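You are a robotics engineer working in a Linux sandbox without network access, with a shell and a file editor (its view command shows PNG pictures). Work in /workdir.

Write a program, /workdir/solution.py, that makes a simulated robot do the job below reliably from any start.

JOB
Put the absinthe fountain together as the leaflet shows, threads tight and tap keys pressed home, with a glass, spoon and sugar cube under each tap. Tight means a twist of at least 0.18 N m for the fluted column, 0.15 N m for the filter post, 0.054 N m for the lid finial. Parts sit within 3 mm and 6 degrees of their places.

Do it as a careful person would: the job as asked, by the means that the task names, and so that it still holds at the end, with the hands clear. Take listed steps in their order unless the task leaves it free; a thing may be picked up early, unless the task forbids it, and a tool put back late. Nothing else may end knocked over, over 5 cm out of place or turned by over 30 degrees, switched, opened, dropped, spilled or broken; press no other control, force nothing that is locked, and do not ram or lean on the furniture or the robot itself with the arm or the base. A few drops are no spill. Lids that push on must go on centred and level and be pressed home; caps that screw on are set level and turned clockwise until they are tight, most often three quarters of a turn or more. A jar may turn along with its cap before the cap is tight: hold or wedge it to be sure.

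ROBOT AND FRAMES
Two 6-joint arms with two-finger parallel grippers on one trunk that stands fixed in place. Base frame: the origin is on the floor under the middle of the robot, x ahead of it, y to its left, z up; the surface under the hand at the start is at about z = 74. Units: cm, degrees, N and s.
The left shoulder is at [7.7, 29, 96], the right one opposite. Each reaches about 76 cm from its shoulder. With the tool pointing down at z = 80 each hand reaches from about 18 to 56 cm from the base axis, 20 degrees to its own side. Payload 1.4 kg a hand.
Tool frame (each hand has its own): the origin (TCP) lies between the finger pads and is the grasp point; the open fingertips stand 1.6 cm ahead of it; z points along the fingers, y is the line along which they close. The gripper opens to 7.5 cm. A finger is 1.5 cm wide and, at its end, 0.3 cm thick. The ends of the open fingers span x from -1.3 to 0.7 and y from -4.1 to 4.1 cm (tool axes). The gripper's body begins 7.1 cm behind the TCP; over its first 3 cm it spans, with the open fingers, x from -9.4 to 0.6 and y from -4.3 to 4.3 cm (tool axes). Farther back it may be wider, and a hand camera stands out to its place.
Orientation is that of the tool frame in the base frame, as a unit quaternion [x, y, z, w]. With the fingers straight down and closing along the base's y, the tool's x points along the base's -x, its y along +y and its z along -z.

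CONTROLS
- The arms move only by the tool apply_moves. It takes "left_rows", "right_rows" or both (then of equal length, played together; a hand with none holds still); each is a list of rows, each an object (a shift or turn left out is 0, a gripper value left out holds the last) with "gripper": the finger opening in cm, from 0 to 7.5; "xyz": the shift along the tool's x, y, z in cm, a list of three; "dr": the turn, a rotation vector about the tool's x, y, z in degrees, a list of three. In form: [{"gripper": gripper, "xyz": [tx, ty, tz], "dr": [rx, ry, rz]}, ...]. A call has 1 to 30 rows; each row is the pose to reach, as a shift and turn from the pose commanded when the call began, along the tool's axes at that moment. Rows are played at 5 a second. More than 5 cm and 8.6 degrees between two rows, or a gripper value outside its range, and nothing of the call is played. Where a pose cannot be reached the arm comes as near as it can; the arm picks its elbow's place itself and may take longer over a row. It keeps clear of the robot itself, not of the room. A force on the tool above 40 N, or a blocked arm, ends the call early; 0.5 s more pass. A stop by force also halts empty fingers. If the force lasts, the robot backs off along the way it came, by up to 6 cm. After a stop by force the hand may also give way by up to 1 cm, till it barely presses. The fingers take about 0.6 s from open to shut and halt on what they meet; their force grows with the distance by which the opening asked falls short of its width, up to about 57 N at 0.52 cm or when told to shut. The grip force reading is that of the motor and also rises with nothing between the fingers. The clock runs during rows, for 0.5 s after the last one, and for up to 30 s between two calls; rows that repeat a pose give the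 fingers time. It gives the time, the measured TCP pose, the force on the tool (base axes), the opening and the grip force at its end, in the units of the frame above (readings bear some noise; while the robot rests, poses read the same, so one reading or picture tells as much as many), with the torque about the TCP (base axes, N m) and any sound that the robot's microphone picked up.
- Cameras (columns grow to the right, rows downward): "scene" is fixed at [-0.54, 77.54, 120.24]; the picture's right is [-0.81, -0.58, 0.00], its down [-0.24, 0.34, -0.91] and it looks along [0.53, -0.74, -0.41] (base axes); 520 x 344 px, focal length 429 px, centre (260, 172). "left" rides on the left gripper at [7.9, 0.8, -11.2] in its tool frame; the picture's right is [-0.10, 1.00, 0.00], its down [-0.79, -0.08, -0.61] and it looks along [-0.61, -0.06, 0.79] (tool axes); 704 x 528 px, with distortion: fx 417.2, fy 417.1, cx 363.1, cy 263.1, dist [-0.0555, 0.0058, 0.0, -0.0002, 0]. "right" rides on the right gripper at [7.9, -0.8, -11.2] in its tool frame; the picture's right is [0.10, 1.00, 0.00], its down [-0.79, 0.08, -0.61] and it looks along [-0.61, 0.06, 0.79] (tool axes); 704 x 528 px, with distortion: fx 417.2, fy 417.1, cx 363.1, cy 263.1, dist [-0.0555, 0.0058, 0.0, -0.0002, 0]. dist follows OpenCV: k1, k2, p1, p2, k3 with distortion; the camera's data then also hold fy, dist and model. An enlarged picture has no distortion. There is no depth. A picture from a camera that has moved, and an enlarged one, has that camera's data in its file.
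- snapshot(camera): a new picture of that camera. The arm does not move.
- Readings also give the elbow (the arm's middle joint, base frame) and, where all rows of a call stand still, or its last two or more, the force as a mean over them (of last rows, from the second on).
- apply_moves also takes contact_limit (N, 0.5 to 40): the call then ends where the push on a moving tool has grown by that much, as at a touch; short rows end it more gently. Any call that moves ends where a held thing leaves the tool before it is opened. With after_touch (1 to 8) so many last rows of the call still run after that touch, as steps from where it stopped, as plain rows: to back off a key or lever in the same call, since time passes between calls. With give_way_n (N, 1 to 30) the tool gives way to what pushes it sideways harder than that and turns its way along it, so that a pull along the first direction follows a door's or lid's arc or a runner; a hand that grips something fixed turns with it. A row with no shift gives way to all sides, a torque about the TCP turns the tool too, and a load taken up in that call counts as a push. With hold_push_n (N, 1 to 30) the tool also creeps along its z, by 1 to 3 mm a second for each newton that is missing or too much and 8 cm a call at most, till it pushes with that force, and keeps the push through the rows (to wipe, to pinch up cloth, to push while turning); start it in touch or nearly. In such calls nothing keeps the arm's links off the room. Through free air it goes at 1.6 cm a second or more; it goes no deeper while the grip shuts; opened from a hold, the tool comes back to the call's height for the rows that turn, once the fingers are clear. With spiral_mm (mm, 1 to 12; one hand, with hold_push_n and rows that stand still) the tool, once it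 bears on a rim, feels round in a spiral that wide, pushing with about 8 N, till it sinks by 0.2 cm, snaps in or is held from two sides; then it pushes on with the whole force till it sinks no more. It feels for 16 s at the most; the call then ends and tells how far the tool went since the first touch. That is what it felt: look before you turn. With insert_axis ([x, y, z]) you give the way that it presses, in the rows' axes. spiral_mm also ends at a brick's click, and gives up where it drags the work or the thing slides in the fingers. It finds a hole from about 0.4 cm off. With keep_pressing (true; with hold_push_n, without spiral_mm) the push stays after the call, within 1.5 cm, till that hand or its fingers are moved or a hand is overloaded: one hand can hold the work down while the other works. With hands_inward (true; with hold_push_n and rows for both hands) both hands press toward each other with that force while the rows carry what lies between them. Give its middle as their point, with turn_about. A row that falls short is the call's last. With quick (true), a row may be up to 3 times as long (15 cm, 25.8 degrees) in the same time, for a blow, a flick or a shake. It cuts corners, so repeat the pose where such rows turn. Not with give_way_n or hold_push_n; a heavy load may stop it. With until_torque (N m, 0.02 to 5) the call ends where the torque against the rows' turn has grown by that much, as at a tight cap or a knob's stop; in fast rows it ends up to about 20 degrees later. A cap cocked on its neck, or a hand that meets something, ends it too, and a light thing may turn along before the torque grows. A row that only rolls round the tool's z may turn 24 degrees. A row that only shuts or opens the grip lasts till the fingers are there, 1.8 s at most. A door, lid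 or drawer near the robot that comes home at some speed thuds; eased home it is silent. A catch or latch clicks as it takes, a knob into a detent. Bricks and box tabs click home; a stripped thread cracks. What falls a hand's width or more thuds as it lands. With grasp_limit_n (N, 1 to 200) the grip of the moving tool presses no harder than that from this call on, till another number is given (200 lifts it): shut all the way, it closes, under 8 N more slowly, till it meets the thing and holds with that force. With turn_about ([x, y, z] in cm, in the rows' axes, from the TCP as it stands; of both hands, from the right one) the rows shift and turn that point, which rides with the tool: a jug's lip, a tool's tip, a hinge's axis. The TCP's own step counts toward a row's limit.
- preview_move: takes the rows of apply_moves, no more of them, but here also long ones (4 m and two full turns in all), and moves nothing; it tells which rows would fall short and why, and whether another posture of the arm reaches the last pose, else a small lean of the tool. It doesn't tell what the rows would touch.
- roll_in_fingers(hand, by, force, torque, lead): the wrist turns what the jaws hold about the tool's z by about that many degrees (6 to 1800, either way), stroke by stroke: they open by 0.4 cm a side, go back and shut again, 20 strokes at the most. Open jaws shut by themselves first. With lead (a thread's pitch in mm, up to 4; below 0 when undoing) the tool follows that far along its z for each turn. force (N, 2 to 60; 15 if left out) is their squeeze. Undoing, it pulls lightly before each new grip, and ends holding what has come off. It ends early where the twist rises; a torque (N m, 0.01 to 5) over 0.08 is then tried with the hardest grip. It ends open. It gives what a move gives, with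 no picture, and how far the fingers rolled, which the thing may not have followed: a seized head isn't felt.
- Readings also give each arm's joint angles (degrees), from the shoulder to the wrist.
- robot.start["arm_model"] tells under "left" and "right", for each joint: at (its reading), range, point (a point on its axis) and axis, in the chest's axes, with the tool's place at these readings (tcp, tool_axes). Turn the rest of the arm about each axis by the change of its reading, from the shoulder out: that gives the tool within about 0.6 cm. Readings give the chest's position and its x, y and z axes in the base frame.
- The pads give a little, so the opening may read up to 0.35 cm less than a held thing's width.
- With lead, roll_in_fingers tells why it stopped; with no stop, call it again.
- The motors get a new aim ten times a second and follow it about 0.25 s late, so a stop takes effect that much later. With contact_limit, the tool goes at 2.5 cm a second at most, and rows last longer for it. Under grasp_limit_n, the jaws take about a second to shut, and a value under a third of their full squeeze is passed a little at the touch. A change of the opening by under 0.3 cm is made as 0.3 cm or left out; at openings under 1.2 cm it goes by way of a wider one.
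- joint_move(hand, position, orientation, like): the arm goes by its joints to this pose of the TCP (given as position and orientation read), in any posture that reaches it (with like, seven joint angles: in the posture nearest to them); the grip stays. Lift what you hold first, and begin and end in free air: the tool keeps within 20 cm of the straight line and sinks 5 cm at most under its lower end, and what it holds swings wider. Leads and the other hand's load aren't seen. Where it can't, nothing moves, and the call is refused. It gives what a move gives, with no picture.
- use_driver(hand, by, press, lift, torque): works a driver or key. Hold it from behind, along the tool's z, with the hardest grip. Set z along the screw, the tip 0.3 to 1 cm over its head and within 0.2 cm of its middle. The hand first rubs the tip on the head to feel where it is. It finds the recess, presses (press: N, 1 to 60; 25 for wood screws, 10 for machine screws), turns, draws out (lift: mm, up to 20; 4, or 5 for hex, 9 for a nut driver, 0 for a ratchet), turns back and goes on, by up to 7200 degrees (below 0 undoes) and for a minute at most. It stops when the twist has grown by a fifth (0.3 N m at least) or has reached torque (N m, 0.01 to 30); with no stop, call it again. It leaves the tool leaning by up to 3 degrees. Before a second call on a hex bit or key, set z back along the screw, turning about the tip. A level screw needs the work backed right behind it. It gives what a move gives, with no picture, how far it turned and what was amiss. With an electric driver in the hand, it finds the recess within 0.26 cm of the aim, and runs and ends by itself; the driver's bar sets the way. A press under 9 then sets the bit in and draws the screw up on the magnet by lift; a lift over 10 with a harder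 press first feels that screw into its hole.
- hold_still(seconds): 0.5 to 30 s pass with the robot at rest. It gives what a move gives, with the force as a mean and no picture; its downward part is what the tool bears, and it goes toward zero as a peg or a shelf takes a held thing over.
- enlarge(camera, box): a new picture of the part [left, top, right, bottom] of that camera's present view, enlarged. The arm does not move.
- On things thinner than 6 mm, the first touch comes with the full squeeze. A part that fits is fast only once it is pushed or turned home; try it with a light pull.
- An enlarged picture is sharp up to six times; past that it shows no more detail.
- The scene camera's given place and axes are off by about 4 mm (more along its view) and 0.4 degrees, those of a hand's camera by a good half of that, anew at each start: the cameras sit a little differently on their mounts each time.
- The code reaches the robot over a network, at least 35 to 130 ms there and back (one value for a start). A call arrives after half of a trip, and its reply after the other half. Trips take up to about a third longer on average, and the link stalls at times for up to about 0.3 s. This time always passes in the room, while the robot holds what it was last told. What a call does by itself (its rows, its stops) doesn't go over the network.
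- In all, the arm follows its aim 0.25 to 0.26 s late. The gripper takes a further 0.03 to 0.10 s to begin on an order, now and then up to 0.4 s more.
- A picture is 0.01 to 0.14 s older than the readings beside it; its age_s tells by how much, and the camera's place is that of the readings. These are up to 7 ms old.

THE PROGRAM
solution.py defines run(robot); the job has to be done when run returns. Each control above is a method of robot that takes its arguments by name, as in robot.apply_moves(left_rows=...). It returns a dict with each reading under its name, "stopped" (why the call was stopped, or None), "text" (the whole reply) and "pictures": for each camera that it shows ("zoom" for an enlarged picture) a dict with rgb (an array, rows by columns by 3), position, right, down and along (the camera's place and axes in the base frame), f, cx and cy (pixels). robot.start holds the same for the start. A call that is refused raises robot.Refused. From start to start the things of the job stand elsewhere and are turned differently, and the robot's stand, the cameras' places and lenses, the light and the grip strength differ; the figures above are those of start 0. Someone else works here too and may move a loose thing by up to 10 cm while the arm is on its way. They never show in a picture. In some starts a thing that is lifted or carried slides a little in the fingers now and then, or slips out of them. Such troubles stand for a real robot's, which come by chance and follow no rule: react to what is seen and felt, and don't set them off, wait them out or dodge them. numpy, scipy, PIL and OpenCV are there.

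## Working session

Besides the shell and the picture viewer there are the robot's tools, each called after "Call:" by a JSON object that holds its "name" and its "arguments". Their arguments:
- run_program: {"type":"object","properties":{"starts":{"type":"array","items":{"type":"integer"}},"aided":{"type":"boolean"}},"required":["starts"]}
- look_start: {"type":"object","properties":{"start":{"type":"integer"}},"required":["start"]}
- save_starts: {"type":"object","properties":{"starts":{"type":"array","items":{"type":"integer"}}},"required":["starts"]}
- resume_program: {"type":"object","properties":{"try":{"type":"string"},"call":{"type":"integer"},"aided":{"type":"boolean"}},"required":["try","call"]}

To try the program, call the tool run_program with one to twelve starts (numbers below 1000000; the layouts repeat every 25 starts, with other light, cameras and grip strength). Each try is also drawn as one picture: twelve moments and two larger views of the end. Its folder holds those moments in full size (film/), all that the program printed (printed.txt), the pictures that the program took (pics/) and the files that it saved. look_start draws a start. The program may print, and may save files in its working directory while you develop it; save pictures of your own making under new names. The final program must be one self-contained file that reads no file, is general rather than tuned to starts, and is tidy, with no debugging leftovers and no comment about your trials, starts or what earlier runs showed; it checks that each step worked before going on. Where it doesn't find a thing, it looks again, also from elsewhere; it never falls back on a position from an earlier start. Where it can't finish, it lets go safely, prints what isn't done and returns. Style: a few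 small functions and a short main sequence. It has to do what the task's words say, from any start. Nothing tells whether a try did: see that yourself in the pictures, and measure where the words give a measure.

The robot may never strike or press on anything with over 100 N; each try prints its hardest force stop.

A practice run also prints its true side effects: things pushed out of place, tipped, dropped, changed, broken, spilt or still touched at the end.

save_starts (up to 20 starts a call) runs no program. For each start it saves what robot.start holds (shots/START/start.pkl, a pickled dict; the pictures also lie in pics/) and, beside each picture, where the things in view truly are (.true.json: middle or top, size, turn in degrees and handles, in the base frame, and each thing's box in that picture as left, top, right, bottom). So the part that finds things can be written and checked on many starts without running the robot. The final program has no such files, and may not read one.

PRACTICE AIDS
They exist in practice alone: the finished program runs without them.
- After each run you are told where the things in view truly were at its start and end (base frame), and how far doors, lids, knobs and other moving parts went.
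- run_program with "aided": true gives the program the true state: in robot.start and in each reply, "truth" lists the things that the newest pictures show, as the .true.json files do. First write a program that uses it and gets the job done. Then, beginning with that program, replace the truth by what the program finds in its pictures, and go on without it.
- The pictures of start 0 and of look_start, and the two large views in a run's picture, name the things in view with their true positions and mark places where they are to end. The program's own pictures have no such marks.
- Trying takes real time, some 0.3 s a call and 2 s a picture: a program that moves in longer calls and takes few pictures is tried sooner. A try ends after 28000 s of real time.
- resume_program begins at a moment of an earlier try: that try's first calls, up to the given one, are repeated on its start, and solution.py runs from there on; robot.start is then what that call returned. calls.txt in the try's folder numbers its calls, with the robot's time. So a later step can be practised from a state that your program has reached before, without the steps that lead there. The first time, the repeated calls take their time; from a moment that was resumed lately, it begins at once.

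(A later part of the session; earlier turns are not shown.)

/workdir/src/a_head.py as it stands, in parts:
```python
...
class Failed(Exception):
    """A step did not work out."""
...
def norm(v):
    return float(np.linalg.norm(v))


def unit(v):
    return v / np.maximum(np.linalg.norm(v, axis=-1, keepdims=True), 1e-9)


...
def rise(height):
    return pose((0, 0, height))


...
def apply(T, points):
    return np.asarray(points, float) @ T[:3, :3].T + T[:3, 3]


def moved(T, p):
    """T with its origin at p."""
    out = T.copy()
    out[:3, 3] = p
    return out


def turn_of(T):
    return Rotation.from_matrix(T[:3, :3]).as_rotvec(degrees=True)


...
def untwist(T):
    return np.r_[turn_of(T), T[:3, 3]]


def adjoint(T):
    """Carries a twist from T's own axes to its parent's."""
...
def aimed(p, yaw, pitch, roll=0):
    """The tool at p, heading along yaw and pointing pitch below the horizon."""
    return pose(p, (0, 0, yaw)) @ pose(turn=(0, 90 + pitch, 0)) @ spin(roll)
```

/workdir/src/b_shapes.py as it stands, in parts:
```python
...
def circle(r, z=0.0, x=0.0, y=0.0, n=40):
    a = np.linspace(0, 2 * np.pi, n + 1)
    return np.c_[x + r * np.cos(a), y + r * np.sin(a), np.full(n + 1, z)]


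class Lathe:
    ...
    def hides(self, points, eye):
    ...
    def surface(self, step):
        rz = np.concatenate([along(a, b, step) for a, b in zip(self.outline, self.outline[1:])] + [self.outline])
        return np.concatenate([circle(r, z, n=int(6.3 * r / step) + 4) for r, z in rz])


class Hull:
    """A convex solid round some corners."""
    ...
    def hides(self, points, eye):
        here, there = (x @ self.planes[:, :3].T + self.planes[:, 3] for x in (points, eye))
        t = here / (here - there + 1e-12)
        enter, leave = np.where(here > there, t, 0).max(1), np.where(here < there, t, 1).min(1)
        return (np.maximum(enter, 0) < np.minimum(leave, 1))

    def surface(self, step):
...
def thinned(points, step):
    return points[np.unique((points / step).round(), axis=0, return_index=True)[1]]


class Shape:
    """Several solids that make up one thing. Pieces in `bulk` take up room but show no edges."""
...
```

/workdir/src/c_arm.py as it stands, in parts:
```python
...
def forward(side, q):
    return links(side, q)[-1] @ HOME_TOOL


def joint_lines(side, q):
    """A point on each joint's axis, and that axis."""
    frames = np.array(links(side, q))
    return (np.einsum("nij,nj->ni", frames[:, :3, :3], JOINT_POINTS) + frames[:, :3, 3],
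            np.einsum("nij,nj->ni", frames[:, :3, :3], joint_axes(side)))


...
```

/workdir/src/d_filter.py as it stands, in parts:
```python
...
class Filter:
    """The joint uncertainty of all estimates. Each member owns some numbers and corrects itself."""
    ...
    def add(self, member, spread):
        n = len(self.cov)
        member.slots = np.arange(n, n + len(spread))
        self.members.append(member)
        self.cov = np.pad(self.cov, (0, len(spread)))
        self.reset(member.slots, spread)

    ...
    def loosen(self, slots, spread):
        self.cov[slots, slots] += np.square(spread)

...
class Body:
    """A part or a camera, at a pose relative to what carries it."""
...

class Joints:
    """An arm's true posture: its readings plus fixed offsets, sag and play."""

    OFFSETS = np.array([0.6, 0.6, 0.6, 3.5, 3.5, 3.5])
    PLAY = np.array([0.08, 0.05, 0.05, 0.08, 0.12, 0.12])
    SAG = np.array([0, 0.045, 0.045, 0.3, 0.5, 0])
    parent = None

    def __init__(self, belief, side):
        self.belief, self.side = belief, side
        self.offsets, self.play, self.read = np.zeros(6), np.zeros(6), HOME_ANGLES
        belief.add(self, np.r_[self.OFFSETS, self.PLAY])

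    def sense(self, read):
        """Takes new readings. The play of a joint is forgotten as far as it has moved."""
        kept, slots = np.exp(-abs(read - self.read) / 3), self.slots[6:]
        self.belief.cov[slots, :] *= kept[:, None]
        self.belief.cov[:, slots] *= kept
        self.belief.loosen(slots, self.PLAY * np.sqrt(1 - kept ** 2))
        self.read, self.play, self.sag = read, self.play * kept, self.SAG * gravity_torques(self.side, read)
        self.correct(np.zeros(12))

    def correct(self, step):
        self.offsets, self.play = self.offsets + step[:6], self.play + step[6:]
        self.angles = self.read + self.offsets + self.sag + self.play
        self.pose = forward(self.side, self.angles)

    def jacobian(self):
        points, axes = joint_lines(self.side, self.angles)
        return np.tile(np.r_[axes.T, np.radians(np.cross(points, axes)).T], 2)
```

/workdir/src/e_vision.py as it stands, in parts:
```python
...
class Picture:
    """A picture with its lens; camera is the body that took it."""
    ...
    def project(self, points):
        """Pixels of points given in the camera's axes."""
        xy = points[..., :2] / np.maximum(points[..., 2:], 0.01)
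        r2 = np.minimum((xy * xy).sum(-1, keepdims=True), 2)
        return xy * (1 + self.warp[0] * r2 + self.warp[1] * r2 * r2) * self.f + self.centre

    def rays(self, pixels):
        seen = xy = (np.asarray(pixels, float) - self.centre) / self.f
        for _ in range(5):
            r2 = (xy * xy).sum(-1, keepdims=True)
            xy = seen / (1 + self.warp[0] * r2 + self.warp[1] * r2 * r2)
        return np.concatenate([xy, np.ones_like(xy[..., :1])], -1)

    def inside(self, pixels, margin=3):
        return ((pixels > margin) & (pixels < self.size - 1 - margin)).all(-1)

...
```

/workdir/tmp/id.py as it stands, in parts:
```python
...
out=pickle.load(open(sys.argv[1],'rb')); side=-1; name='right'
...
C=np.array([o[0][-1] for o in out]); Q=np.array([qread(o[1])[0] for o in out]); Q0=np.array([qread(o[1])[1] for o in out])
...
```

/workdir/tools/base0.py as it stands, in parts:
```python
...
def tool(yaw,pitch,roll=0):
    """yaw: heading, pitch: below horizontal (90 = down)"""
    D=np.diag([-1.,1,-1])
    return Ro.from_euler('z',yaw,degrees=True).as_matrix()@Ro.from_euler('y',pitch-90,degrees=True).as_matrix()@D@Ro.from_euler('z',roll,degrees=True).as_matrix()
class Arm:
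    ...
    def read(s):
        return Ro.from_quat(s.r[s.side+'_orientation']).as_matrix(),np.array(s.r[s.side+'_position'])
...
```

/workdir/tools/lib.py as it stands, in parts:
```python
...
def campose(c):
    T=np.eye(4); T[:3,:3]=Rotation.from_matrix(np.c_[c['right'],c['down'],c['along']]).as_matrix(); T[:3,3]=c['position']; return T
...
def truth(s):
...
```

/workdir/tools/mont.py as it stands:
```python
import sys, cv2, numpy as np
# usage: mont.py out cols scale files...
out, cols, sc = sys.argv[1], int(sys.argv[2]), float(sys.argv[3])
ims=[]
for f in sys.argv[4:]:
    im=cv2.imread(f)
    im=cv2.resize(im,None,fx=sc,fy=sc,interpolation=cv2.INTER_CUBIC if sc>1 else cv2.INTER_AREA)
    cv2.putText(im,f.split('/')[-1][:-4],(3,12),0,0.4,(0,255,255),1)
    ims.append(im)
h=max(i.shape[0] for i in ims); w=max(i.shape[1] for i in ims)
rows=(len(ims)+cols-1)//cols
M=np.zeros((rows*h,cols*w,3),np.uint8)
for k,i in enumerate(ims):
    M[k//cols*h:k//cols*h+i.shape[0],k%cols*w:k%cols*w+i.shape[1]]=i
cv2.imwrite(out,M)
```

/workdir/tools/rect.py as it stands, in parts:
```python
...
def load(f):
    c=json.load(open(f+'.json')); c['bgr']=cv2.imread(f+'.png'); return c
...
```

```bash
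cd /workdir; cat > tmp/id2.py <<'EOF'
exec(open('/workdir/tmp/id.py').read().split('rows=[]')[0])
tau=[]
for q,(qs,r) in zip(Q,out):
    p,a=joint_lines(side,q); T=forward(side,q)
    tau.append(np.cross(a,T[:3,3]-p)@np.array(r['right_ft_force'])/100+a@np.array(r['right_torque']))
tau=np.array(tau)
for i in list(range(7,16,2))+list(range(16,28)): print(C[i]-Q[i],tau[i],out[i][1]['right_ft_force'],np.array(out[i][1]['right_position']))
for j in range(6): print(j+1,np.polyfit((C-Q)[9:,j],tau[9:,j],1)*57.3)
EOF
python3 tmp/id2.py runs/009_start0/id.pkl
```

```text
[-0. -0.  0.  0.  0. -0.] [0.04 0.04 0.02 0.02 0.01 0.  ]
[-0.05  0.25  0.15 -0.29  0.   -0.09] [ 0.02 -0.28 -0.27 -0.13  0.01 -0.03] [0.3, 0.1, 0.5] [ 47.07 -20.94  76.2 ]
[ 0.03  1.62  0.21 -1.59  0.07 -0.08] [ 0.   -2.19 -0.37  0.22 -0.02  0.02] [-3.3, -0.7, 7.2] [ 47.09 -20.98  76.  ]
[ 0.11  3.23  0.3  -3.28  0.38 -0.09] [-0.13 -4.34 -0.35  0.75 -0.09  0.07] [-7.6, -2.0, 15.2] [ 47.08 -20.95  75.93]
[ 0.11  4.88  0.32 -4.93  0.38 -0.09] [-0.39 -6.35 -0.8   0.86 -0.03  0.05] [-10.1, -3.2, 21.6] [ 47.08 -20.95  75.86]
[ 0.07  6.51  0.28 -6.58  0.4  -0.09] [ 0.06 -8.18 -0.47  1.46 -0.27  0.11] [-15.1, -3.3, 28.8] [ 47.06 -20.92  75.75]
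[ 0.09  4.86  0.36 -5.    0.49 -0.09] [-0.15 -6.69 -0.78  0.95 -0.14  0.05] [-11.0, -2.9, 22.9] [ 47.06 -20.9   75.85]
[ 0.12  3.17  0.4  -3.39  0.48 -0.09] [ 0.2  -4.51 -0.95  0.41 -0.2   0.1 ] [-6.1, -0.8, 14.8] [ 47.08 -20.93  75.92]
[ 0.2   1.65  0.28 -1.71  0.49 -0.09] [-0.3  -1.96 -2.15 -0.97  0.11 -0.03] [3.3, 0.1, 3.4] [ 47.1  -20.98  76.04]
[ 0.2   0.11  0.11 -0.03  0.49 -0.09] [ 0.24  0.18 -1.83 -1.19 -0.03  0.  ] [6.5, 2.1, -3.6] [ 47.1  -20.98  76.13]
[ 0.51  3.39  0.01 -3.09  0.3   0.17] [-0.7  -4.89 -1.79 -0.07  0.05 -0.09] [-3.6, -2.8, 14.7] [ 47.08 -20.79  75.95]
[ 0.69  3.33  0.24 -3.73 -0.47  0.41] [-1.03 -3.09  2.14  2.05  0.22 -0.11] [-13.0, -5.8, 14.7] [ 47.06 -20.68  75.91]
[ 0.95  3.53 -0.06 -3.62 -1.28  0.66] [-1.45 -4.46 -0.46  0.69  0.39 -0.09] [-6.9, -5.2, 15.3] [ 47.07 -20.63  75.93]
[ 1.15  3.51  0.3  -4.42 -2.26  0.8 ] [-1.58 -5.22 -2.13 -0.09  0.5  -0.13] [-2.5, -4.5, 15.5] [ 47.12 -20.58  75.96]
[ 0.29  3.12  0.88 -4.51 -1.67 -0.29] [-0.71 -4.91 -1.54  0.19  0.28  0.02] [-4.4, -2.5, 15.3] [ 47.13 -20.66  75.92]
[-0.05  2.97  1.12 -4.38 -0.39 -0.79] [ 0.25 -3.91 -0.54  0.63 -0.21  0.2 ] [-6.1, -0.5, 13.5] [ 47.14 -20.99  75.94]
[-0.54  2.94  0.74 -3.23  1.15 -1.01] [ 0.44 -4.83 -2.11 -0.31 -0.35  0.13] [-3.0, 0.5, 13.9] [ 47.14 -21.16  75.93]
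[-0.84  2.71  0.83 -2.86  3.17 -1.57] [ 1.07 -3.9  -1.23  0.12 -0.68  0.31] [-4.1, 1.9, 12.3] [ 47.1  -21.32  75.9 ]
1 [-79.04   2.35]
2 [-72.93 -12.64]
3 [-25.3  -41.64]
4 [-21.32 -52.45]
5 [-12.58  -1.51]
6 [-10.33   1.3 ]
```

```bash
cd /workdir
python3 tools/mont.py tmp/a.png 3 1 shots/{4,6,8,9,12,15}/pics/000_scene.png
```

```text
(no output)
```

View /workdir/tmp/a.png

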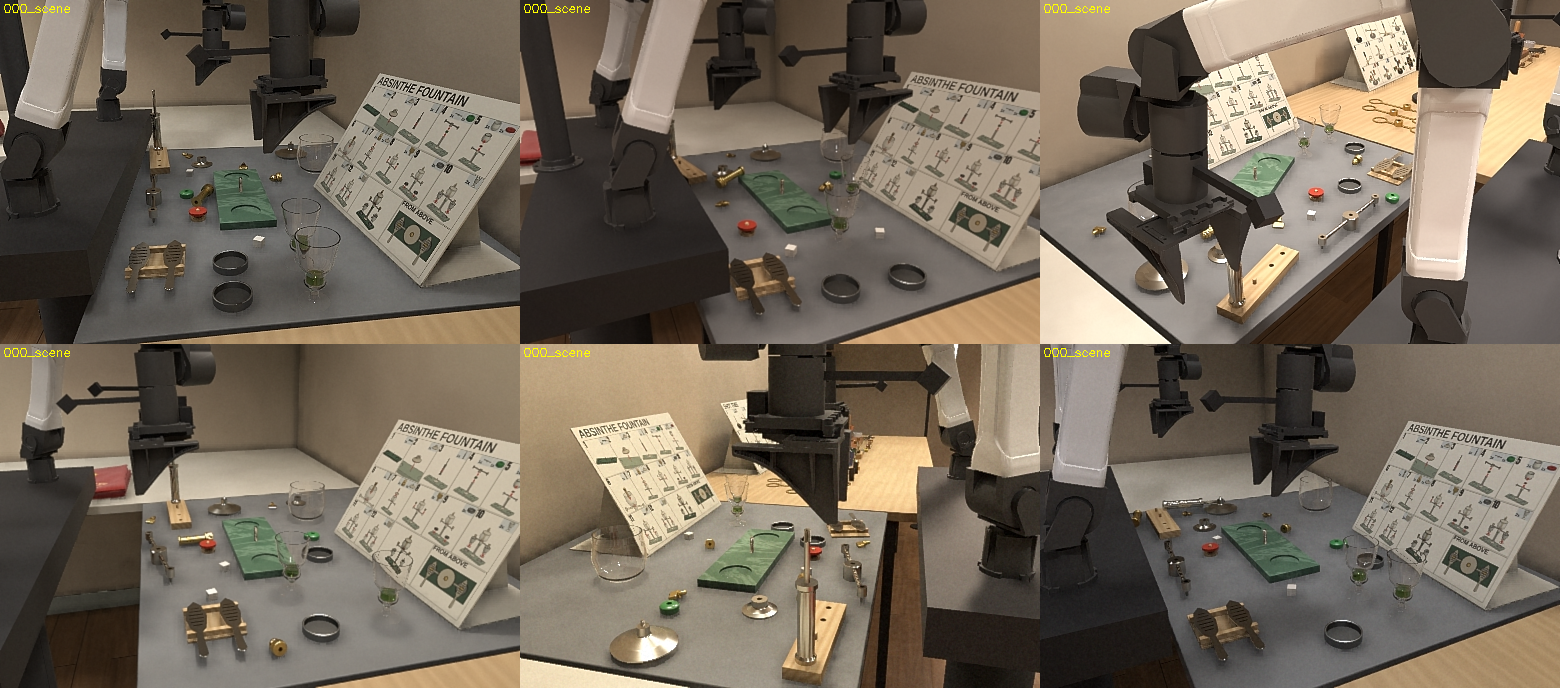

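```bash
cd /workdir; cat > tmp/tri.py <<'EOF'
exec(open('/workdir/tools/lib.py').read())
def ray(s,u):
    d=pickle.load(open(f'shots/{s}/start.pkl','rb'))['pictures']['scene']; C=campose(d); return C[:3,3],unit(C[:3,:3]@Picture(d,None).rays(u))
def tri(*obs):
    r=[ray(*o) for o in obs]; M=[np.eye(3)-np.outer(d,d) for c,d in r]; X=np.linalg.solve(sum(M),sum(m@c for m,(c,d) in zip(M,r))); return X,[round(norm(np.cross(X-c,d)),1) for c,d in r]
def onz(s,u,z): c,d=ray(s,u); return c+d*(z-c[2])/d[2]
print('right front top',tri((4,(85,268)),(6,(208,250)),(15,(128,268)),(12,(398,124))))
print('left front top',tri((4,(150,113)),(9,(95,134)),(12,(402,253))))
for s,us in ((4,[(313,188),(420,283)]),(6,[(336,185),(478,268)]),(9,[(333,200),(460,286)]),(15,[(312,182),(440,266)]),(12,[(128,212),(201,163)])):
    P=[T for k,T in truth(s) if k=='plinth'][0]; print(s,'plinth',P[:2,3],'leaflet foot',[onz(s,u,74)[:2] for u in us],'max x',max(T[0,3] for k,T in truth(s)))
for s,us in ((4,[(377,73),(508,107)]),(12,[(50,84),(140,77)])):
    print([onz(s,u,z) for u in us for z in (94,98)])
for s,us in ((4,[(75,335),(518,308),(150,147)]),(9,[(143,160),(138,340)]),(12,[(365,168),(352,340)]),(8,[(378,175),(255,340)])): print(s,'table',[onz(s,u,74)[:2] for u in us])
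EOF
python3 tmp/tri.py
```

```text
right front top (array([ 16.26, -45.47,  86.1 ]), [1.0, 0.7, 0.3, 0.2])
left front top (array([16.48, 36.69, 84.61]), [1.8, 1.6, 0.3])
4 plinth [39. -3.] leaflet foot [array([56.62,  1.59]), array([ 63.08, -38.98])] max x 60.4
6 plinth [39. -8.] leaflet foot [array([60.13, -7.29]), array([ 61.21, -47.67])] max x 65.0
9 plinth [53.5  3.6] leaflet foot [array([70.5,  0.1]), array([ 76.74, -35.31])] max x 72.0
15 plinth [43.3 -7.3] leaflet foot [array([67.94, -5.43]), array([ 65.13, -47.67])] max x 67.4
12 plinth [49.  7.] leaflet foot [array([72.08,  8.74]), array([ 71.79, -32.98])] max x 70.2
[array([94.28, 58.32, 94.  ]), array([80.66, 26.26, 98.  ]), array([98.58, -5.48, 94.  ]), array([ 84.05, -23.88,  98.  ])]
[array([134.21, -49.55,  94.  ]), array([107.33, -15.77,  98.  ]), array([117.37, -82.85,  94.  ]), array([ 94.46, -41.22,  98.  ])]
4 table [array([ 13.13, -43.71]), array([ 73.89, -46.59]), array([13.98, 42.67])]
9 table [array([28.71, 39.45]), array([ 28.58, -35.81])]
12 table [array([ 24.34, -39.92]), array([22.03, 41.4 ])]
8 table [array([ 36.34, -29.63]), array([26.62, 31.37])]
```

```bash
cd /workdir; python3 tools/mont.py tmp/a.png 3 0.72 shots/{4,8,13}/pics/000_left.png shots/{4,8,13}/pics/000_right.png; python3 - <<'EOF'
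import pickle
g=pickle.load(open('/workdir/runs/006_start0/geo.pkl','rb'))
for e in g[:2]: print({k:v for k,v in e['pic'].items() if k!='rgb'})
EOF
```

```text
{'position': array([39.24, 29.37, 99.54]), 'right': array([0.0954, 0.9953, 0.0171]), 'down': array([ 0.6694, -0.0768,  0.7388]), 'along': array([ 0.7367, -0.059 , -0.6736]), 'f': 417.2, 'cx': 363.1, 'cy': 263.1, 'fy': 417.1, 'dist': array([-0.0555,  0.0058,  0.    , -0.0002,  0.    ]), 'model': 'radial', 'age_s': 0.05}
{'position': array([39.24, 29.37, 99.54]), 'right': array([0.0954, 0.9953, 0.0171]), 'down': array([ 0.6694, -0.0768,  0.7388]), 'along': array([ 0.7367, -0.059 , -0.6736]), 'f': 1181.0, 'cx': 468.8, 'cy': 646.9, 'age_s': 0.044}
```

View /workdir/tmp/a.png

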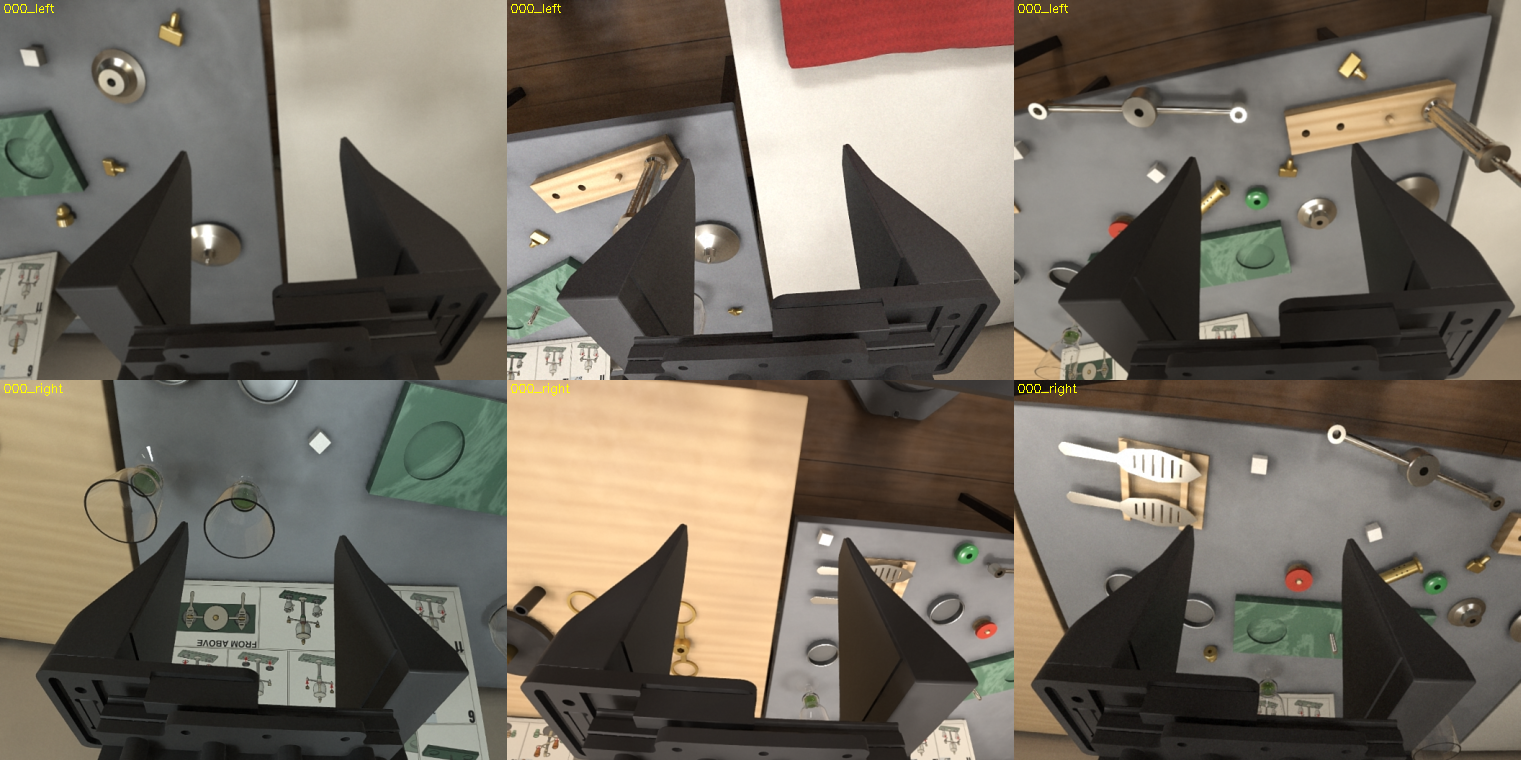

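```bash
cd /workdir; cat > src/c_arm.py <<'EOF'


# ---------------------------------------------------------------- the arms' geometry
# side is 1 for the left arm and -1 for the right; poses here are relative to the shoulder.

LIMITS = np.array([[-148, 173], [-88, 118], [2, 175], [-88, 88], [2, 178], [-118, 118]], float)
HOME_ANGLES = np.array([0, 0, 90, 90, 90, 0], float)
JOINT_POINTS = np.array([[0, 0, 0], [2, 0, 0], [2, 0, 26.4], [26.5, 0, 32.4], [26.5, 0, 25], [26.5, 0, 20]])
HOME_TOOL = pose((22.1, 0, 8.37), (0, 180, 0))
LINK_WEIGHTS = [(1, (2, 0, 13), 12), (2, (14, 0, 31), 10), (3, (27, 0, 27), 4.5), (4, (26.5, 0, 22), 4), (5, (26, 0, 16), 7)]


def joint_axes(side):
    return np.array([[0, 0, -side], [0, 1, 0], [0, 1, 0], [0, 1, 0], [side, 0, 0], [0, 0, side]], float)


def links(side, q):
    """How each link lies, as a motion from the home posture."""
    T, out = np.eye(4), []
    for point, axis, angle in zip(JOINT_POINTS, joint_axes(side), q - HOME_ANGLES):
        step = pose(turn=axis * angle)
        step[:3, 3] = point - step[:3, :3] @ point
        T = T @ step
        out.append(T)
    return np.array(out)


def forward(side, q):
    return links(side, q)[-1] @ HOME_TOOL


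def joint_lines(side, frames):
    """A point on each joint's axis, and that axis."""
    return (np.einsum("nij,nj->ni", frames[:, :3, :3], JOINT_POINTS) + frames[:, :3, 3],
            np.einsum("nij,nj->ni", frames[:, :3, :3], joint_axes(side)))


def levers(side, q, point=(0, 0, 0)):
    """How a point in tool axes moves per radian of each joint; also each joint's torque per force there."""
    frames = links(side, q)
    points, axes = joint_lines(side, frames)
    return np.cross(axes, apply(frames[-1] @ HOME_TOOL, point) - points)


def gravity_torques(side, q):
    frames, torques = links(side, q), np.zeros(6)
    points, axes = joint_lines(side, frames)
    for link, centre, weight in LINK_WEIGHTS:
        torques[:link + 1] -= weight * np.cross(axes, apply(frames[link], centre) - points)[:link + 1, 2] / 100
    return torques


def inverse(side, T):
    """The joint angles for a tool pose, or None beyond the arm's length."""
    x, z = T[:3, 0], T[:3, 2]
    wrist = T[:3, 3] - 4.4 * x - 16.63 * z
    h = np.arctan2(wrist[1], wrist[0])
    c, s = np.cos(h), np.sin(h)
    dip = (np.arctan2(c * z[0] + s * z[1], z[2]) + 1) % (2 * np.pi) - 1
    u, v = np.hypot(*wrist[:2]) - 2 - 7.4 * np.sin(dip), wrist[2] - 7.4 * np.cos(dip)
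    upper, fore = 26.4, np.hypot(24.5, 6)
    bend = (u * u + v * v - upper ** 2 - fore ** 2) / (2 * upper * fore)
    if abs(bend) > 0.99:
        return None
    bend = np.arccos(bend)
    q2 = np.arctan2(u, v) - np.arctan2(fore * np.sin(bend), upper + fore * np.cos(bend))
    q3 = bend + np.arctan2(6, 24.5)
    x0 = np.array([c * np.cos(dip), s * np.cos(dip), -np.sin(dip)])
    q5 = np.pi / 2 + side * np.arcsin(np.clip(c * z[1] - s * z[0], -1, 1))
    return np.degrees([-side * h, q2, q3, dip - q2 - q3, q5, side * np.arctan2(T[:3, 1] @ x0, x @ x0)])


def finger_hulls(sign):
    """One finger in tool axes, with its pad at y = 0."""
    tip = [(0.75, 0, 1.6), (0.75, 0.15, 1.6), (-0.3, 0, 1.6), (-0.3, 0.15, 1.6)]
    waist = [(0.75, 0, -1.3), (0.75, 0.62, -1.3), (-2.9, 0, -1.3), (-2.7, 0.5, -1.3)]
    knee = [(0.75, 0.05, -3.5), (0.75, 1.6, -3.5), (-4.9, 0.05, -3.5), (-4.7, 1.3, -3.5)]
    root = [(0.8, 0.2, -7), (0.8, 2.35, -7), (0.8, 2.35, -5.3), (-9.3, 0.2, -5.4), (-9.3, 2.35, -5.6), (-9.3, 2.35, -7),
            (-9.3, 0.2, -7)]
    return [Hull(np.array(a + b) * (1, sign, 1), 2) for a, b in ((tip, waist), (waist, knee), (knee, root))]


def rod(a, b, r):
    """A six-sided bar from a to b."""
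    a, b = np.array(a, float), np.array(b, float)
    u = unit(np.cross(b - a, (0.1, 1, 0.2)))
    ring = circle(r * 1.08, n=6)[:-1, :2] @ [u, unit(np.cross(b - a, u))]
    return Hull(np.r_[a + ring, b + ring], 5)


def balls(hull, step, radius):
    """Points over a hull's surface, each with the room that it needs."""
    points = thinned(hull.surface(step / 2), step)
    return np.c_[np.r_[points, hull.hull.points], np.full(len(points) + len(hull.hull.points), radius)]


FINGERS = {s: Shape(bulk=finger_hulls(s), step=2) for s in (1, -1)}
PALM = Shape(bulk=[box((-9.4, 1), (-4.3, 4.3), (-10.5, -6.2), 5), rod((-4.4, 0, -10), (-4.4, 0, -20), 2.9)], step=2)
STALK = Shape(bulk=[rod((-1.5, 0, -12), (8, 0, -12), 0.7),
                    Hull([(8.7 + x, y, -11.9 + z) for x, z in ((1.7, 0), (0, 1.7), (-1.7, 0), (0, -1.7)) for y in (-2, 2)], 5)],
              step=2)
LINKS = {1: Shape(bulk=[rod((2, 0, -8), (2, 0, 28), 4.5)], step=4), 2: Shape(bulk=[rod((0, 0, 29), (28, 0, 32.4), 4)], step=4),
         3: Shape(bulk=[rod((26.5, 0, 34), (26.5, 0, 25), 3.6), rod((29, 0, 25), (36.3, 0, 25), 3.2)], step=3)}
FINGER_BALLS = np.concatenate([balls(h, *x) for h, x in zip(FINGERS[1].solids, ((0.45, 0), (0.7, 0.1), (1.4, 0.4)))])
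PALM_BALLS = np.concatenate([balls(h, 1.6, 0.5) for h in PALM.solids + STALK.solids])
LINK_BALLS = {k: np.concatenate([balls(h, 3, 1.5) for h in LINKS[k].solids]) for k in (2, 3)}
EOF
python3 - <<'EOF'
s=open('/workdir/src/d_filter.py').read()
s=s[:s.index('class Joints')]+'''class Joints:
    """An arm's true posture, and so its tool's pose: the readings plus fixed offsets, sag and play."""

    OFFSETS = np.array([0.6, 0.5, 0.5, 3.5, 3.5, 3.5])
    PLAY = np.array([0.06, 0.04, 0.04, 0.07, 0.1, 0.1])
    SAG = np.array([0, 0.045, 0.035, 0.28, 0.6, 0.5])
    BACKLASH = np.array([0.1, 0, 0, 0, 0, 0])

    def __init__(self, belief, side, shoulder):
        self.belief, self.side, self.parent = belief, side, shoulder
        self.offsets, self.play, self.lag, self.read = np.zeros(6), np.zeros(6), np.zeros(6), HOME_ANGLES
        belief.add(self, np.r_[self.OFFSETS, self.PLAY])

    def sense(self, read, torques=0):
        """Takes new readings. The play of a joint is forgotten as far as it has moved."""
        kept, slots = np.exp(-abs(read - self.read) / 4), self.slots[6:]
        self.belief.cov[slots, :] *= kept[:, None]
        self.belief.cov[:, slots] *= kept
        self.belief.loosen(slots, self.PLAY * np.sqrt(1 - kept ** 2))
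        self.lag = np.clip(self.lag + self.read - read, -self.BACKLASH, self.BACKLASH)
        self.read, self.play, self.torques = read, self.play * kept, torques
        self.sag = self.sag_at(read)
        self.correct(np.zeros(12))

    def sag_at(self, q):
        return self.SAG * (gravity_torques(self.side, q) + self.torques)

    def correct(self, step):
        self.offsets, self.play = self.offsets + step[:6], self.play + step[6:]
        self.angles = self.read + self.offsets + self.sag + self.play + self.lag
        self.frames = links(self.side, self.angles)

    def reading_for(self, q):
        """What the joints will read when they truly stand at q."""
        return q - self.offsets - self.sag_at(q) - self.play * np.exp(-abs(q - self.angles) / 4) - self.lag

    @property
    def pose(self):
        return self.parent.pose @ self.frames[-1] @ HOME_TOOL

    def jacobian(self):
        points, axes = joint_lines(self.side, self.frames)
        return adjoint(self.parent.pose) @ np.tile(np.r_[axes.T, np.radians(np.cross(points, axes)).T], 2)
'''
open('/workdir/src/d_filter.py','w').write(s)
EOF
cat > src/f_motion.py <<'EOF'


# ---------------------------------------------------------------- moving the arms

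STIFFNESS = np.radians([80, 78, 80, 11, 10, 10])  # N m per degree
DEAD_BAND = np.array([0.12, 0.4, 0.22, 0.17, 0.18, 0.19])
SLAB = box((-20, 16), (-46, 46), (78, 88), 50)
WIDE = 7.5


def camera_pose(data):
    T = pose(data["position"])
    T[:3, :3] = Rotation.from_matrix(np.c_[data["right"], data["down"], data["along"]]).as_matrix()
    return T


class Arm:
    """One arm. Its methods take true poses and joint angles, and make up for the arm's errors."""

    def __init__(self, world, name, side):
        self.world, self.name, self.side = world, name, side
        start, belief = world.robot.start, world.belief
        self.origin = pose((6, 30 * side, 96))
        self.shoulder = Body(belief, "shoulder", self.origin, [0.5, 0.8, 0.5, 1.2, 0.8, 0.6])
        self.tool = Joints(belief, side, self.shoulder)
        self.held, self.bias, self.squeeze = None, np.zeros(6), 200
        self.sense(start)
        self.command = self.tool.read
        mount = inv(self.origin @ forward(side, self.command)) @ camera_pose(start["pictures"][name])
        self.camera = Body(belief, name, mount, [0.25, 0.25, 0.25, 0.12, 0.12, 0.12], self.tool)

    @property
    def other(self):
        return next(arm for arm in self.world.arms if arm is not self)

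    def sense(self, reply):
        q = np.delete(reply[self.name + "_joint angles"], 2)
        miss = reply[self.name + "_position"] - (self.origin @ forward(self.side, q))[:3, 3]
        q = q + np.degrees(np.linalg.pinv(levers(self.side, q).T) @ miss)
        self.opening = reply[self.name + "_grip_width"]
        self.tool.sense(q, -self.torques(q, 0))

    def torques(self, q, push):
        """The joint torques that bear the held thing and push down with that force."""
        if self.held is None:
            return levers(self.side, q) @ UP * -push / 100
        centre = apply(self.held.local, self.held.shape.middle)
        return levers(self.side, q, centre) @ UP * (WEIGHTS.get(self.held.kind, 0) - push) / 100

    def solve(self, T):
        """The joint angles for a tool pose, or None if it is out of reach."""
        q = inverse(self.side, inv(self.shoulder.pose) @ T)
        return q if q is not None and self.slack(q) > 0 else None

    def slack(self, q):
        """How many degrees are left to the nearest joint limit or singular posture."""
        q = q - self.tool.offsets
        return min((q - LIMITS[:, 0]).min() - 2, (LIMITS[:, 1] - q).min() - 2, q[2] - 24, 72 - abs(q[4] - 90))

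    def pose_at(self, q):
        return self.shoulder.pose @ forward(self.side, q)

    def bodywork(self):
        """The arm's shapes, and where they are."""
        T = self.tool.pose
        return ([(FINGERS[s], T @ pose((0, s * self.opening / 2, 0))) for s in (1, -1)] + [(PALM, T), (STALK, T)]
                + [(shape, self.shoulder.pose @ self.tool.frames[k]) for k, shape in LINKS.items()])

    def play(self, commands, opening=None, **options):
        """Sends joint commands as rows, with more rows between those that lie far apart."""
        rows, last = [], self.command
        for q in commands:
            step = untwist(inv(forward(self.side, last)) @ forward(self.side, q))
            rows += list(np.linspace(last, q, int(max(norm(step[:3]) / 7.5, norm(step[3:]) / 4.4)) + 2)[1:])
            last = q
        grip = {} if opening is None else {"gripper": float(np.clip(opening, 0, WIDE))}
        for chunk in np.array_split(rows, (len(rows) + 29) // 30):
            steps = [untwist(inv(forward(self.side, self.command)) @ forward(self.side, q)) for q in chunk]
            reply = self.world.robot.apply_moves(
                **{self.name + "_rows": [{"xyz": list(s[3:]), "dr": list(s[:3]), **grip} for s in steps]}, **options)
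            for arm in self.world.arms:
                arm.sense(reply)
            self.command = self.tool.read if reply["stopped"] else chunk[-1]
            if reply["stopped"]:
                raise Failed(reply["stopped"])
        return reply

    def follow(self, path, push=0, opening=None, **options):
        """Goes through true joint angles. The commands lead by the joints' friction and by the load."""
        commands, last, lead = [], self.tool.angles, np.zeros(6)
        for q, force in zip(path, np.broadcast_to(push, len(path))):
            lead, last = np.clip(lead + (q - last) * 2.5, -DEAD_BAND, DEAD_BAND), q
            commands.append(self.tool.reading_for(q) + lead + self.bias + self.torques(q, force) / STIFFNESS)
        return self.play(commands, opening, **options)

    def line(self, start, goal, step=1.0):
        """Joint angles along the straight way between two poses, or None."""
        turn, shift = turn_of(inv(start) @ goal), goal[:3, 3] - start[:3, 3]
        n = int(max(norm(shift), norm(turn) / 4) / step) + 1
        path = [self.solve(moved(start @ pose(turn=turn * t), start[:3, 3] + shift * t)) for t in np.arange(1, n + 1) / n]
        return None if any(q is None for q in path) else path

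    def slide(self, goal, step=1.0, push=0, **options):
        """Goes straight to a pose nearby."""
        path = self.line(self.tool.pose, goal, step)
        if path is None:
            raise Failed("a place is out of reach")
        return self.follow(path + path[-1:], push, **options)

    def settle(self, goal, point=(0, 0, 0), near=0.07, tries=5):
        """Corrects the pose in free air till a point of the tool is where it should be."""
        for attempt in range(tries):
            miss = apply(goal, point) - apply(self.tool.pose, point)
            if norm(miss * (1, 1, 0.5)) < near and norm(turn_of(inv(goal) @ self.tool.pose)) < 0.6:
                return
            self.slide(goal)
            error = self.solve(goal) - self.tool.angles
            self.bias = np.clip(self.bias + error - 0.7 * np.clip(error, -0.3, 0.3), -4, 4)

    def grip(self, opening, squeeze=None, rows=2):
        self.squeeze = squeeze or self.squeeze
        self.play([self.command] * rows, opening, grasp_limit_n=self.squeeze)

    def travel(self, goal, opening=None, speed=4.0):
        """Goes to a pose by a way that keeps clear of everything."""
        path = Space(self, opening).route(goal, speed)
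        if path is None:
            raise Failed("found no free way")
        self.follow(path + path[-1:], opening=opening)


class Space:
    """What one arm has to keep clear of, with the hand opened that far and carrying a load."""

    def __init__(self, arm, opening=None, without=(), alone=False):
        self.arm = arm
        solids = [(t.shape, t.pose) for t in arm.world.things if t is not arm.held and t not in without]
        solids += [] if alone else arm.other.bodywork()
        self.tree = cKDTree(np.concatenate([apply(T, shape.cloud) for shape, T in solids] + [np.zeros((1, 3))]),
                            balanced_tree=False, compact_nodes=False)
        self.openings = [arm.opening] + ([] if opening is None or abs(opening - arm.opening) < 0.3 else [opening])
        self.load = None if arm.held is None else apply(arm.held.local, thinned(arm.held.shape.cloud, 0.6))

    def room(self, q, openings=None):
        """The least distance to anything, up to 5 cm."""
        frames = self.arm.shoulder.pose @ links(self.arm.side, q)
        fingers = [(FINGER_BALLS + (0, w / 2, 0, 0)) * (1, s, 1, 1) for w in openings or self.openings for s in (1, -1)]
        hand = np.concatenate(fingers + [PALM_BALLS] + ([] if self.load is None else [np.pad(self.load, ((0, 0), (0, 1)))]))
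        parts = [(frames[-1] @ HOME_TOOL, hand)] + [(frames[k], b) for k, b in LINK_BALLS.items()]
        points = np.concatenate([apply(T, b[:, :3]) for T, b in parts])
        radii = np.concatenate([b[:, 3] for _, b in parts])
        gaps = np.minimum(self.tree.query(points, eps=0.15, distance_upper_bound=5.5)[0], SLAB.gap(points) - 0.3)
        return min(5.0, (np.minimum(gaps, points[:, 2] - TABLE + 0.9 * (radii == 0)) - radii).min())

    def walk(self, way, length, need, speed):
        """Steps along a way (a function from 0..1 to joint angles), slowly where it is narrow; None if blocked."""
        path, t, step = [], 0.0, 0.5
        while t < 1:
            t = min(1.0, t + step / max(length, 0.01))
            q = way(t)
            room = -1 if q is None else self.room(q)
            if room < need:
                return None
            path.append(q)
            step = np.clip(0.8 * room, 0.6, min(speed, step + 0.25 * speed, 0.7 + 0.5 * length * (1 - t)))
        return path

    def exits(self, T, q, speed):
        """Straight ways out from a pose, each as (cost, path, room at its end)."""
        room = self.room(q)
        out = [(0, [q], room)]
        back, level = -T[:3, 2], unit(-T[:3, 2] * (1, 1, 0) + 0.2 * T[:3, 0] * (1, 1, 0))
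        for shift in [UP * h for h in (3, 7, 12, 19)] + [d * v for d in (5, 10) for v in (back, level)] if room < 5 else []:
            path = self.walk(lambda t: self.arm.solve(moved(T, T[:3, 3] + t * shift)), norm(shift),
                             np.clip(room - 0.25, 0.3, 1), speed)
            if path:
                out.append((norm(shift), [q] + path, self.room(path[-1])))
        return out

    def glide(self, stops, need, speed):
        """The way through some postures with all joints turning evenly, or None."""
        path = []
        for a, b in zip(stops, stops[1:]):
            if min(self.room(a + (b - a) * t) for t in (0.5, 0.25, 0.75)) < need:
                return None
        for a, b in zip(stops, stops[1:]):
            poses = [forward(self.arm.side, q) for q in np.linspace(a, b, 5)]
            steps = [untwist(inv(x) @ y) for x, y in zip(poses, poses[1:])]
            length = 4 * max(max(norm(s[3:]), norm(s[:3]) / 1.9) for s in steps)
            part = self.walk(lambda t: a + (b - a) * t, length, need, speed)
            if part is None:
                return None
            path += part
        return path

    def route(self, goal, speed):
        arm, end = self.arm, self.arm.solve(goal)
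        if end is None:
            return None
        pairs = itertools.product(self.exits(arm.tool.pose, arm.tool.angles, speed), self.exits(goal, end, speed))
        pairs = sorted(pairs, key=lambda x: x[0][0] + x[1][0])
        roomy = sorted(pairs, key=lambda x: -min(x[0][2], 3) - min(x[1][2], 3))[:3]
        for need in (2.0, 1.2, 0.7):
            tries = [(a, b, []) for a, b in pairs]
            for a, b in roomy * 12:
                middle = arm.pose_at((a[1][-1] + b[1][-1]) / 2)
                via = arm.solve(pose(RNG.normal((-5, 0, 7), 6)) @ middle)
                tries += [] if via is None else [(a, b, [via])]
            for (_, out, first), (_, home, last), via in tries:
                between = min(first, last) >= need and self.glide([out[-1], *via, home[-1]], need, speed)
                if between:
                    return out[1:] + between + home[-2::-1]
        return None
EOF
cat > tmp/t1.py <<'EOF'
exec(open('/workdir/tools/lib.py').read())
print(len(FINGER_BALLS),len(PALM_BALLS),{k:len(v) for k,v in LINK_BALLS.items()},{k:len(v.cloud) for k,v in SHAPES.items()})
EOF
time python3 tmp/t1.py
```

```text
282 349 {2: 109, 3: 84} {'plinth': 1711, 'foot': 399, 'column': 554, 'knop': 198, 'crosspiece': 751, 'gasket': 128, 'stand': 149, 'bowl': 1460, 'post': 334, 'lid': 842, 'finial': 164, 'key': 140, 'saucer': 387, 'glass': 704, 'spoon': 211, 'sugar': 98, 'rack': 721}
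real	0m0.458s
user	0m0.527s
sys	0m0.049s
```

```bash
cd /workdir; cat > tmp/surv.py <<'EOF'
exec(open('/workdir/tools/lib.py').read())
st=pickle.load(open('shots/0/start.pkl','rb')); P=Picture(st['pictures']['left'],None)
T0=pose(st['left_position']); T0[:3,:3]=Rotation.from_quat(st['left_orientation']).as_matrix(); M=inv(T0)@camera_pose(st['pictures']['left'])
px=np.mgrid[0:704:8,0:528:8].transpose(1,2,0).reshape(-1,2); pts=apply(M,P.rays(px)*60)
hid=(PALM.hides(pts,M[:3,3])|FINGERS[1].hides(pts,M[:3,3])|FINGERS[-1].hides(pts,M[:3,3])).reshape(88,66); print(hid.mean())
g=np.mgrid[16:81:4,-52:53:4]; cells=np.c_[g.reshape(2,-1).T,np.full(g[0].size,76)]
hand=np.r_[FINGER_BALLS,PALM_BALLS][:,:3]
C=[]
for v in itertools.product(range(20,53,4),range(-4,45,8),(100,104,108),range(-90,61,15),(60,70,80,90),(-25,0,25)):
    T=aimed(v[:3],*v[3:]); q=inverse(1,inv(pose((6,30,96)))@T)
    if q is None or min((q-LIMITS[:,0]).min(),(LIMITS[:,1]-q).min(),q[2]-28,60-abs(q[4]-90))<7: continue
    H=apply(T,hand)
    if H[:,2].min()<97 or H[:,0].max()>58 or H[:,0].min()<8: continue
    X=apply(inv(T@M),cells); u=P.project(X); ok=P.inside(u,25)&(X[:,2]>5); i=np.clip(u/8,0,[87,65]).astype(int); ok&=~hid[i[:,0],i[:,1]]
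    d=np.linalg.norm(X,axis=1); el=((T@M)[2,3]-76)/d
    C.append((v,q,ok*np.minimum(1,42/d)**2*np.clip((el-.4)/.3,0,1)))
print(len(C)); W=np.array([c[2] for c in C]).reshape(-1,*g[0].shape); W2=W+W[:,:,::-1]; Q=np.array([c[1] for c in C])
pl=W[:,6:12,9:17].mean((1,2))
def val(S):
    cov=W2[S].sum(0); return (1-np.exp(-cov/1.8)).mean()+.012*np.linalg.slogdet(np.cov(Q[S].T)+30*np.eye(6))[1]+.1*(1-np.exp(-pl[S].sum()/2))
rng=np.random.default_rng(0); S=list(rng.integers(len(C),size=9))
for it in range(5):
    for k in range(9):
        cand=list(rng.integers(len(C),size=1500))+[S[k]]; S[k]=max(cand,key=lambda c:val(S[:k]+[c]+S[k+1:]))
    print(val(S))
for s in sorted(S,key=lambda s:Q[s][0]): print(C[s][0],Q[s].round(),pl[s].round(2))
print((W2[S].sum(0)).round().astype(int))
EOF
python3 tmp/surv.py
```

```text
0.2381198347107438
7350
1.2832235411371586
1.289524651628791
1.2902460255026122
1.2902460255026122
1.2903366643621563
(32, 44, 100, -75, 90, -25) [-20.   8.  92.  80.  90. -70.] 0.03
(20, 36, 100, -30, 80, 0) [-19. -26. 119.  80.  82. -49.] 0.08
(36, 28, 100, 60, 90, -25) [-4.  7. 92. 80. 90. 81.] 0.0
(48, 28, 104, -30, 70, -25) [-1. 31. 51. 81. 80. -4.] 0.27
(44, 28, 100, 60, 80, -25) [ 0. 21. 75. 80. 99. 85.] 0.0
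(44, 28, 100, 0, 60, 25) [  7.   5.  97.  48.  93. -19.] 0.34
(44, 4, 100, 0, 70, 25) [ 38.  42.  41.  80. 102.  11.] 0.69
(20, 4, 100, 30, 90, 0) [53.  6. 94. 80. 90. 83.] 0.49
(28, -4, 100, -60, 80, -25) [55. 32. 59. 80. 89. 20.] 0.73
[[1 1 1 1 3 4 4 4 4 3 2 3 1 1 1 3 2 3 4 4 4 4 3 1 1 1 1]
 [1 2 2 2 3 5 5 4 4 4 3 3 3 3 3 3 3 4 4 4 5 5 3 2 2 2 1]
 [2 2 2 5 5 5 5 4 4 4 5 4 3 3 3 4 5 4 4 4 5 5 5 5 2 2 2]
 [2 2 5 5 5 5 5 4 5 5 5 4 3 3 3 4 5 5 5 4 5 5 5 5 5 2 2]
 [2 4 5 5 5 5 5 4 4 5 5 4 4 3 4 4 5 5 4 4 5 5 5 5 5 4 2]
 [2 4 5 5 5 5 4 3 4 4 3 4 5 5 5 4 3 4 4 3 4 5 5 5 5 4 2]
 [3 3 3 5 5 4 4 3 3 4 4 5 5 5 5 5 4 4 3 3 4 4 5 5 3 3 3]
 [3 4 4 4 5 5 3 3 2 3 5 6 5 4 5 6 5 3 2 3 3 5 5 4 4 4 3]
 [2 3 4 4 4 4 3 2 2 3 4 5 5 7 5 5 4 3 2 2 3 4 4 4 4 3 2]
 [2 3 3 4 4 4 4 3 3 3 4 7 7 7 7 7 4 3 3 3 4 4 4 4 3 3 2]
 [2 3 3 3 4 4 5 4 3 4 5 6 7 7 7 6 5 4 3 4 5 4 4 3 3 3 2]
 [2 3 4 4 5 5 5 4 5 4 5 5 6 6 6 5 5 4 5 4 5 5 5 4 4 3 2]
 [2 3 3 4 4 4 5 4 4 4 4 4 5 5 5 4 4 4 4 4 5 4 4 4 3 3 2]
 [2 2 3 3 4 4 4 4 3 3 3 3 3 4 3 3 3 3 3 4 4 4 4 3 3 2 2]
 [2 2 3 3 3 3 3 3 2 2 2 2 3 3 3 2 2 2 2 3 3 3 3 3 3 2 2]
 [1 1 2 2 2 2 2 2 2 2 2 2 2 2 2 2 2 2 2 2 2 2 2 2 2 1 1]
 [1 1 1 1 1 1 1 1 1 1 1 1 1 1 1 1 1 1 1 1 1 1 1 1 1 1 1]]
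```

```bash
cd /workdir; cat > src/g_world.py <<'EOF'


# ---------------------------------------------------------------- the robot's picture of the world

WEIGHTS = {}
# Tool poses (x, y, z, yaw, pitch, roll) from which the left hand's camera covers its half of the table.
SURVEY = [(44, 4, 100, 0, 70, 25), (28, -4, 100, -60, 80, -25), (20, 4, 100, 30, 90, 0), (36, 14, 106, -10, 58, -15),
          (44, 28, 100, 0, 60, 25), (48, 28, 104, -30, 70, -25), (44, 28, 100, 60, 80, -25), (36, 28, 100, 60, 88, -25),
          (20, 36, 100, -30, 80, 0), (32, 44, 100, -75, 88, -25)]
PARKED = (24, 42, 103, 20, 78, 0)
UNSEEN = Shape(bulk=[box((17, 90), (-60, 60), (0, 20), 50)], step=2.5)


def mirrored(side, x, y, z, yaw, pitch, roll):
    return aimed((x, side * y, z), side * yaw, pitch, side * roll)


class World:
    """The arms, the cameras and the things on the table."""

    def __init__(self, robot):
        self.robot, self.belief, self.things = robot, Filter(), []
        self.arms = [Arm(self, "left", 1), Arm(self, "right", -1)]
        self.scene = Body(self.belief, "scene", camera_pose(robot.start["pictures"]["scene"]), [0.4] * 5 + [0.6])

    def take(self, camera, box=None):
        """A new picture, enlarged if a box is given."""
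        reply = self.robot.enlarge(camera=camera.kind, box=box) if box else self.robot.snapshot(camera=camera.kind)
        picture = Picture(next(iter(reply["pictures"].values())), camera)
        picture.postures = [(arm.tool.read, arm.opening) for arm in self.arms]
        return picture

    def park(self, arm):
        arm.travel(mirrored(arm.side, *PARKED))

    def survey(self):
        """Pictures of the whole table from both hands."""
        unseen = Body(self.belief, "unseen", rise(TABLE), np.zeros(6))
        unseen.shape, pictures = UNSEEN, []
        self.things.append(unseen)
        for arm in self.arms:
            arm.slide(pose((0, 0, 100 - arm.tool.pose[2, 3])) @ arm.tool.pose, opening=0)
        for arm in sorted(self.arms, key=lambda a: a.side * a.tool.pose[1, 3]):
            self.park(arm.other)
            for view in SURVEY:
                arm.travel(mirrored(arm.side, *view))
                pictures.append(self.take(arm.camera))
        self.things.remove(unseen)
        return pictures
EOF
cat > tools/rec.py <<'EOF'
class Rec:
    """wraps the robot; logs calls"""
    def __init__(s,robot,pics=True): s.r=robot; s.start=robot.start; s.log=[]; s.Refused=robot.Refused; s.t=0; s.pics=pics
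    def __getattr__(s,n):
        def f(**k):
            t=time.time(); r=getattr(s.r,n)(**k); s.t+=time.time()-t
            s.log.append((n,k,r if s.pics else {a:b for a,b in r.items() if a!='pictures'})); return r
        return f
EOF
cat > solution.py <<'EOF'
exec(open('/workdir/tools/lib.py').read()); exec(open('/workdir/tools/rec.py').read())
def run(robot):
    t=time.time(); robot=Rec(robot); w=World(robot)
    pics=w.survey(); pics.append(w.take(w.scene))
    print('real',time.time()-t,'in calls',robot.t,len(robot.log))
    data=[list(r['pictures'].values())[0] for n,k,r in robot.log if n=='snapshot']
    pickle.dump(dict(start=robot.start,pics=[(p.camera.kind,d,p.postures) for p,d in zip(pics,data)]),open('survey.pkl','wb'))
    A=w.arms[0]; w.things=[]; w.park(w.arms[1])
    if 1:
      for v in ((22,24,100,-100,88,0),(24,10,100,-110,88,0),(22,40,100,90,85,0)):
        try: A.travel(mirrored(1,*v)); w.take(A.camera)
        except Failed as e: print(e)
EOF
```

```text
(no output)
```

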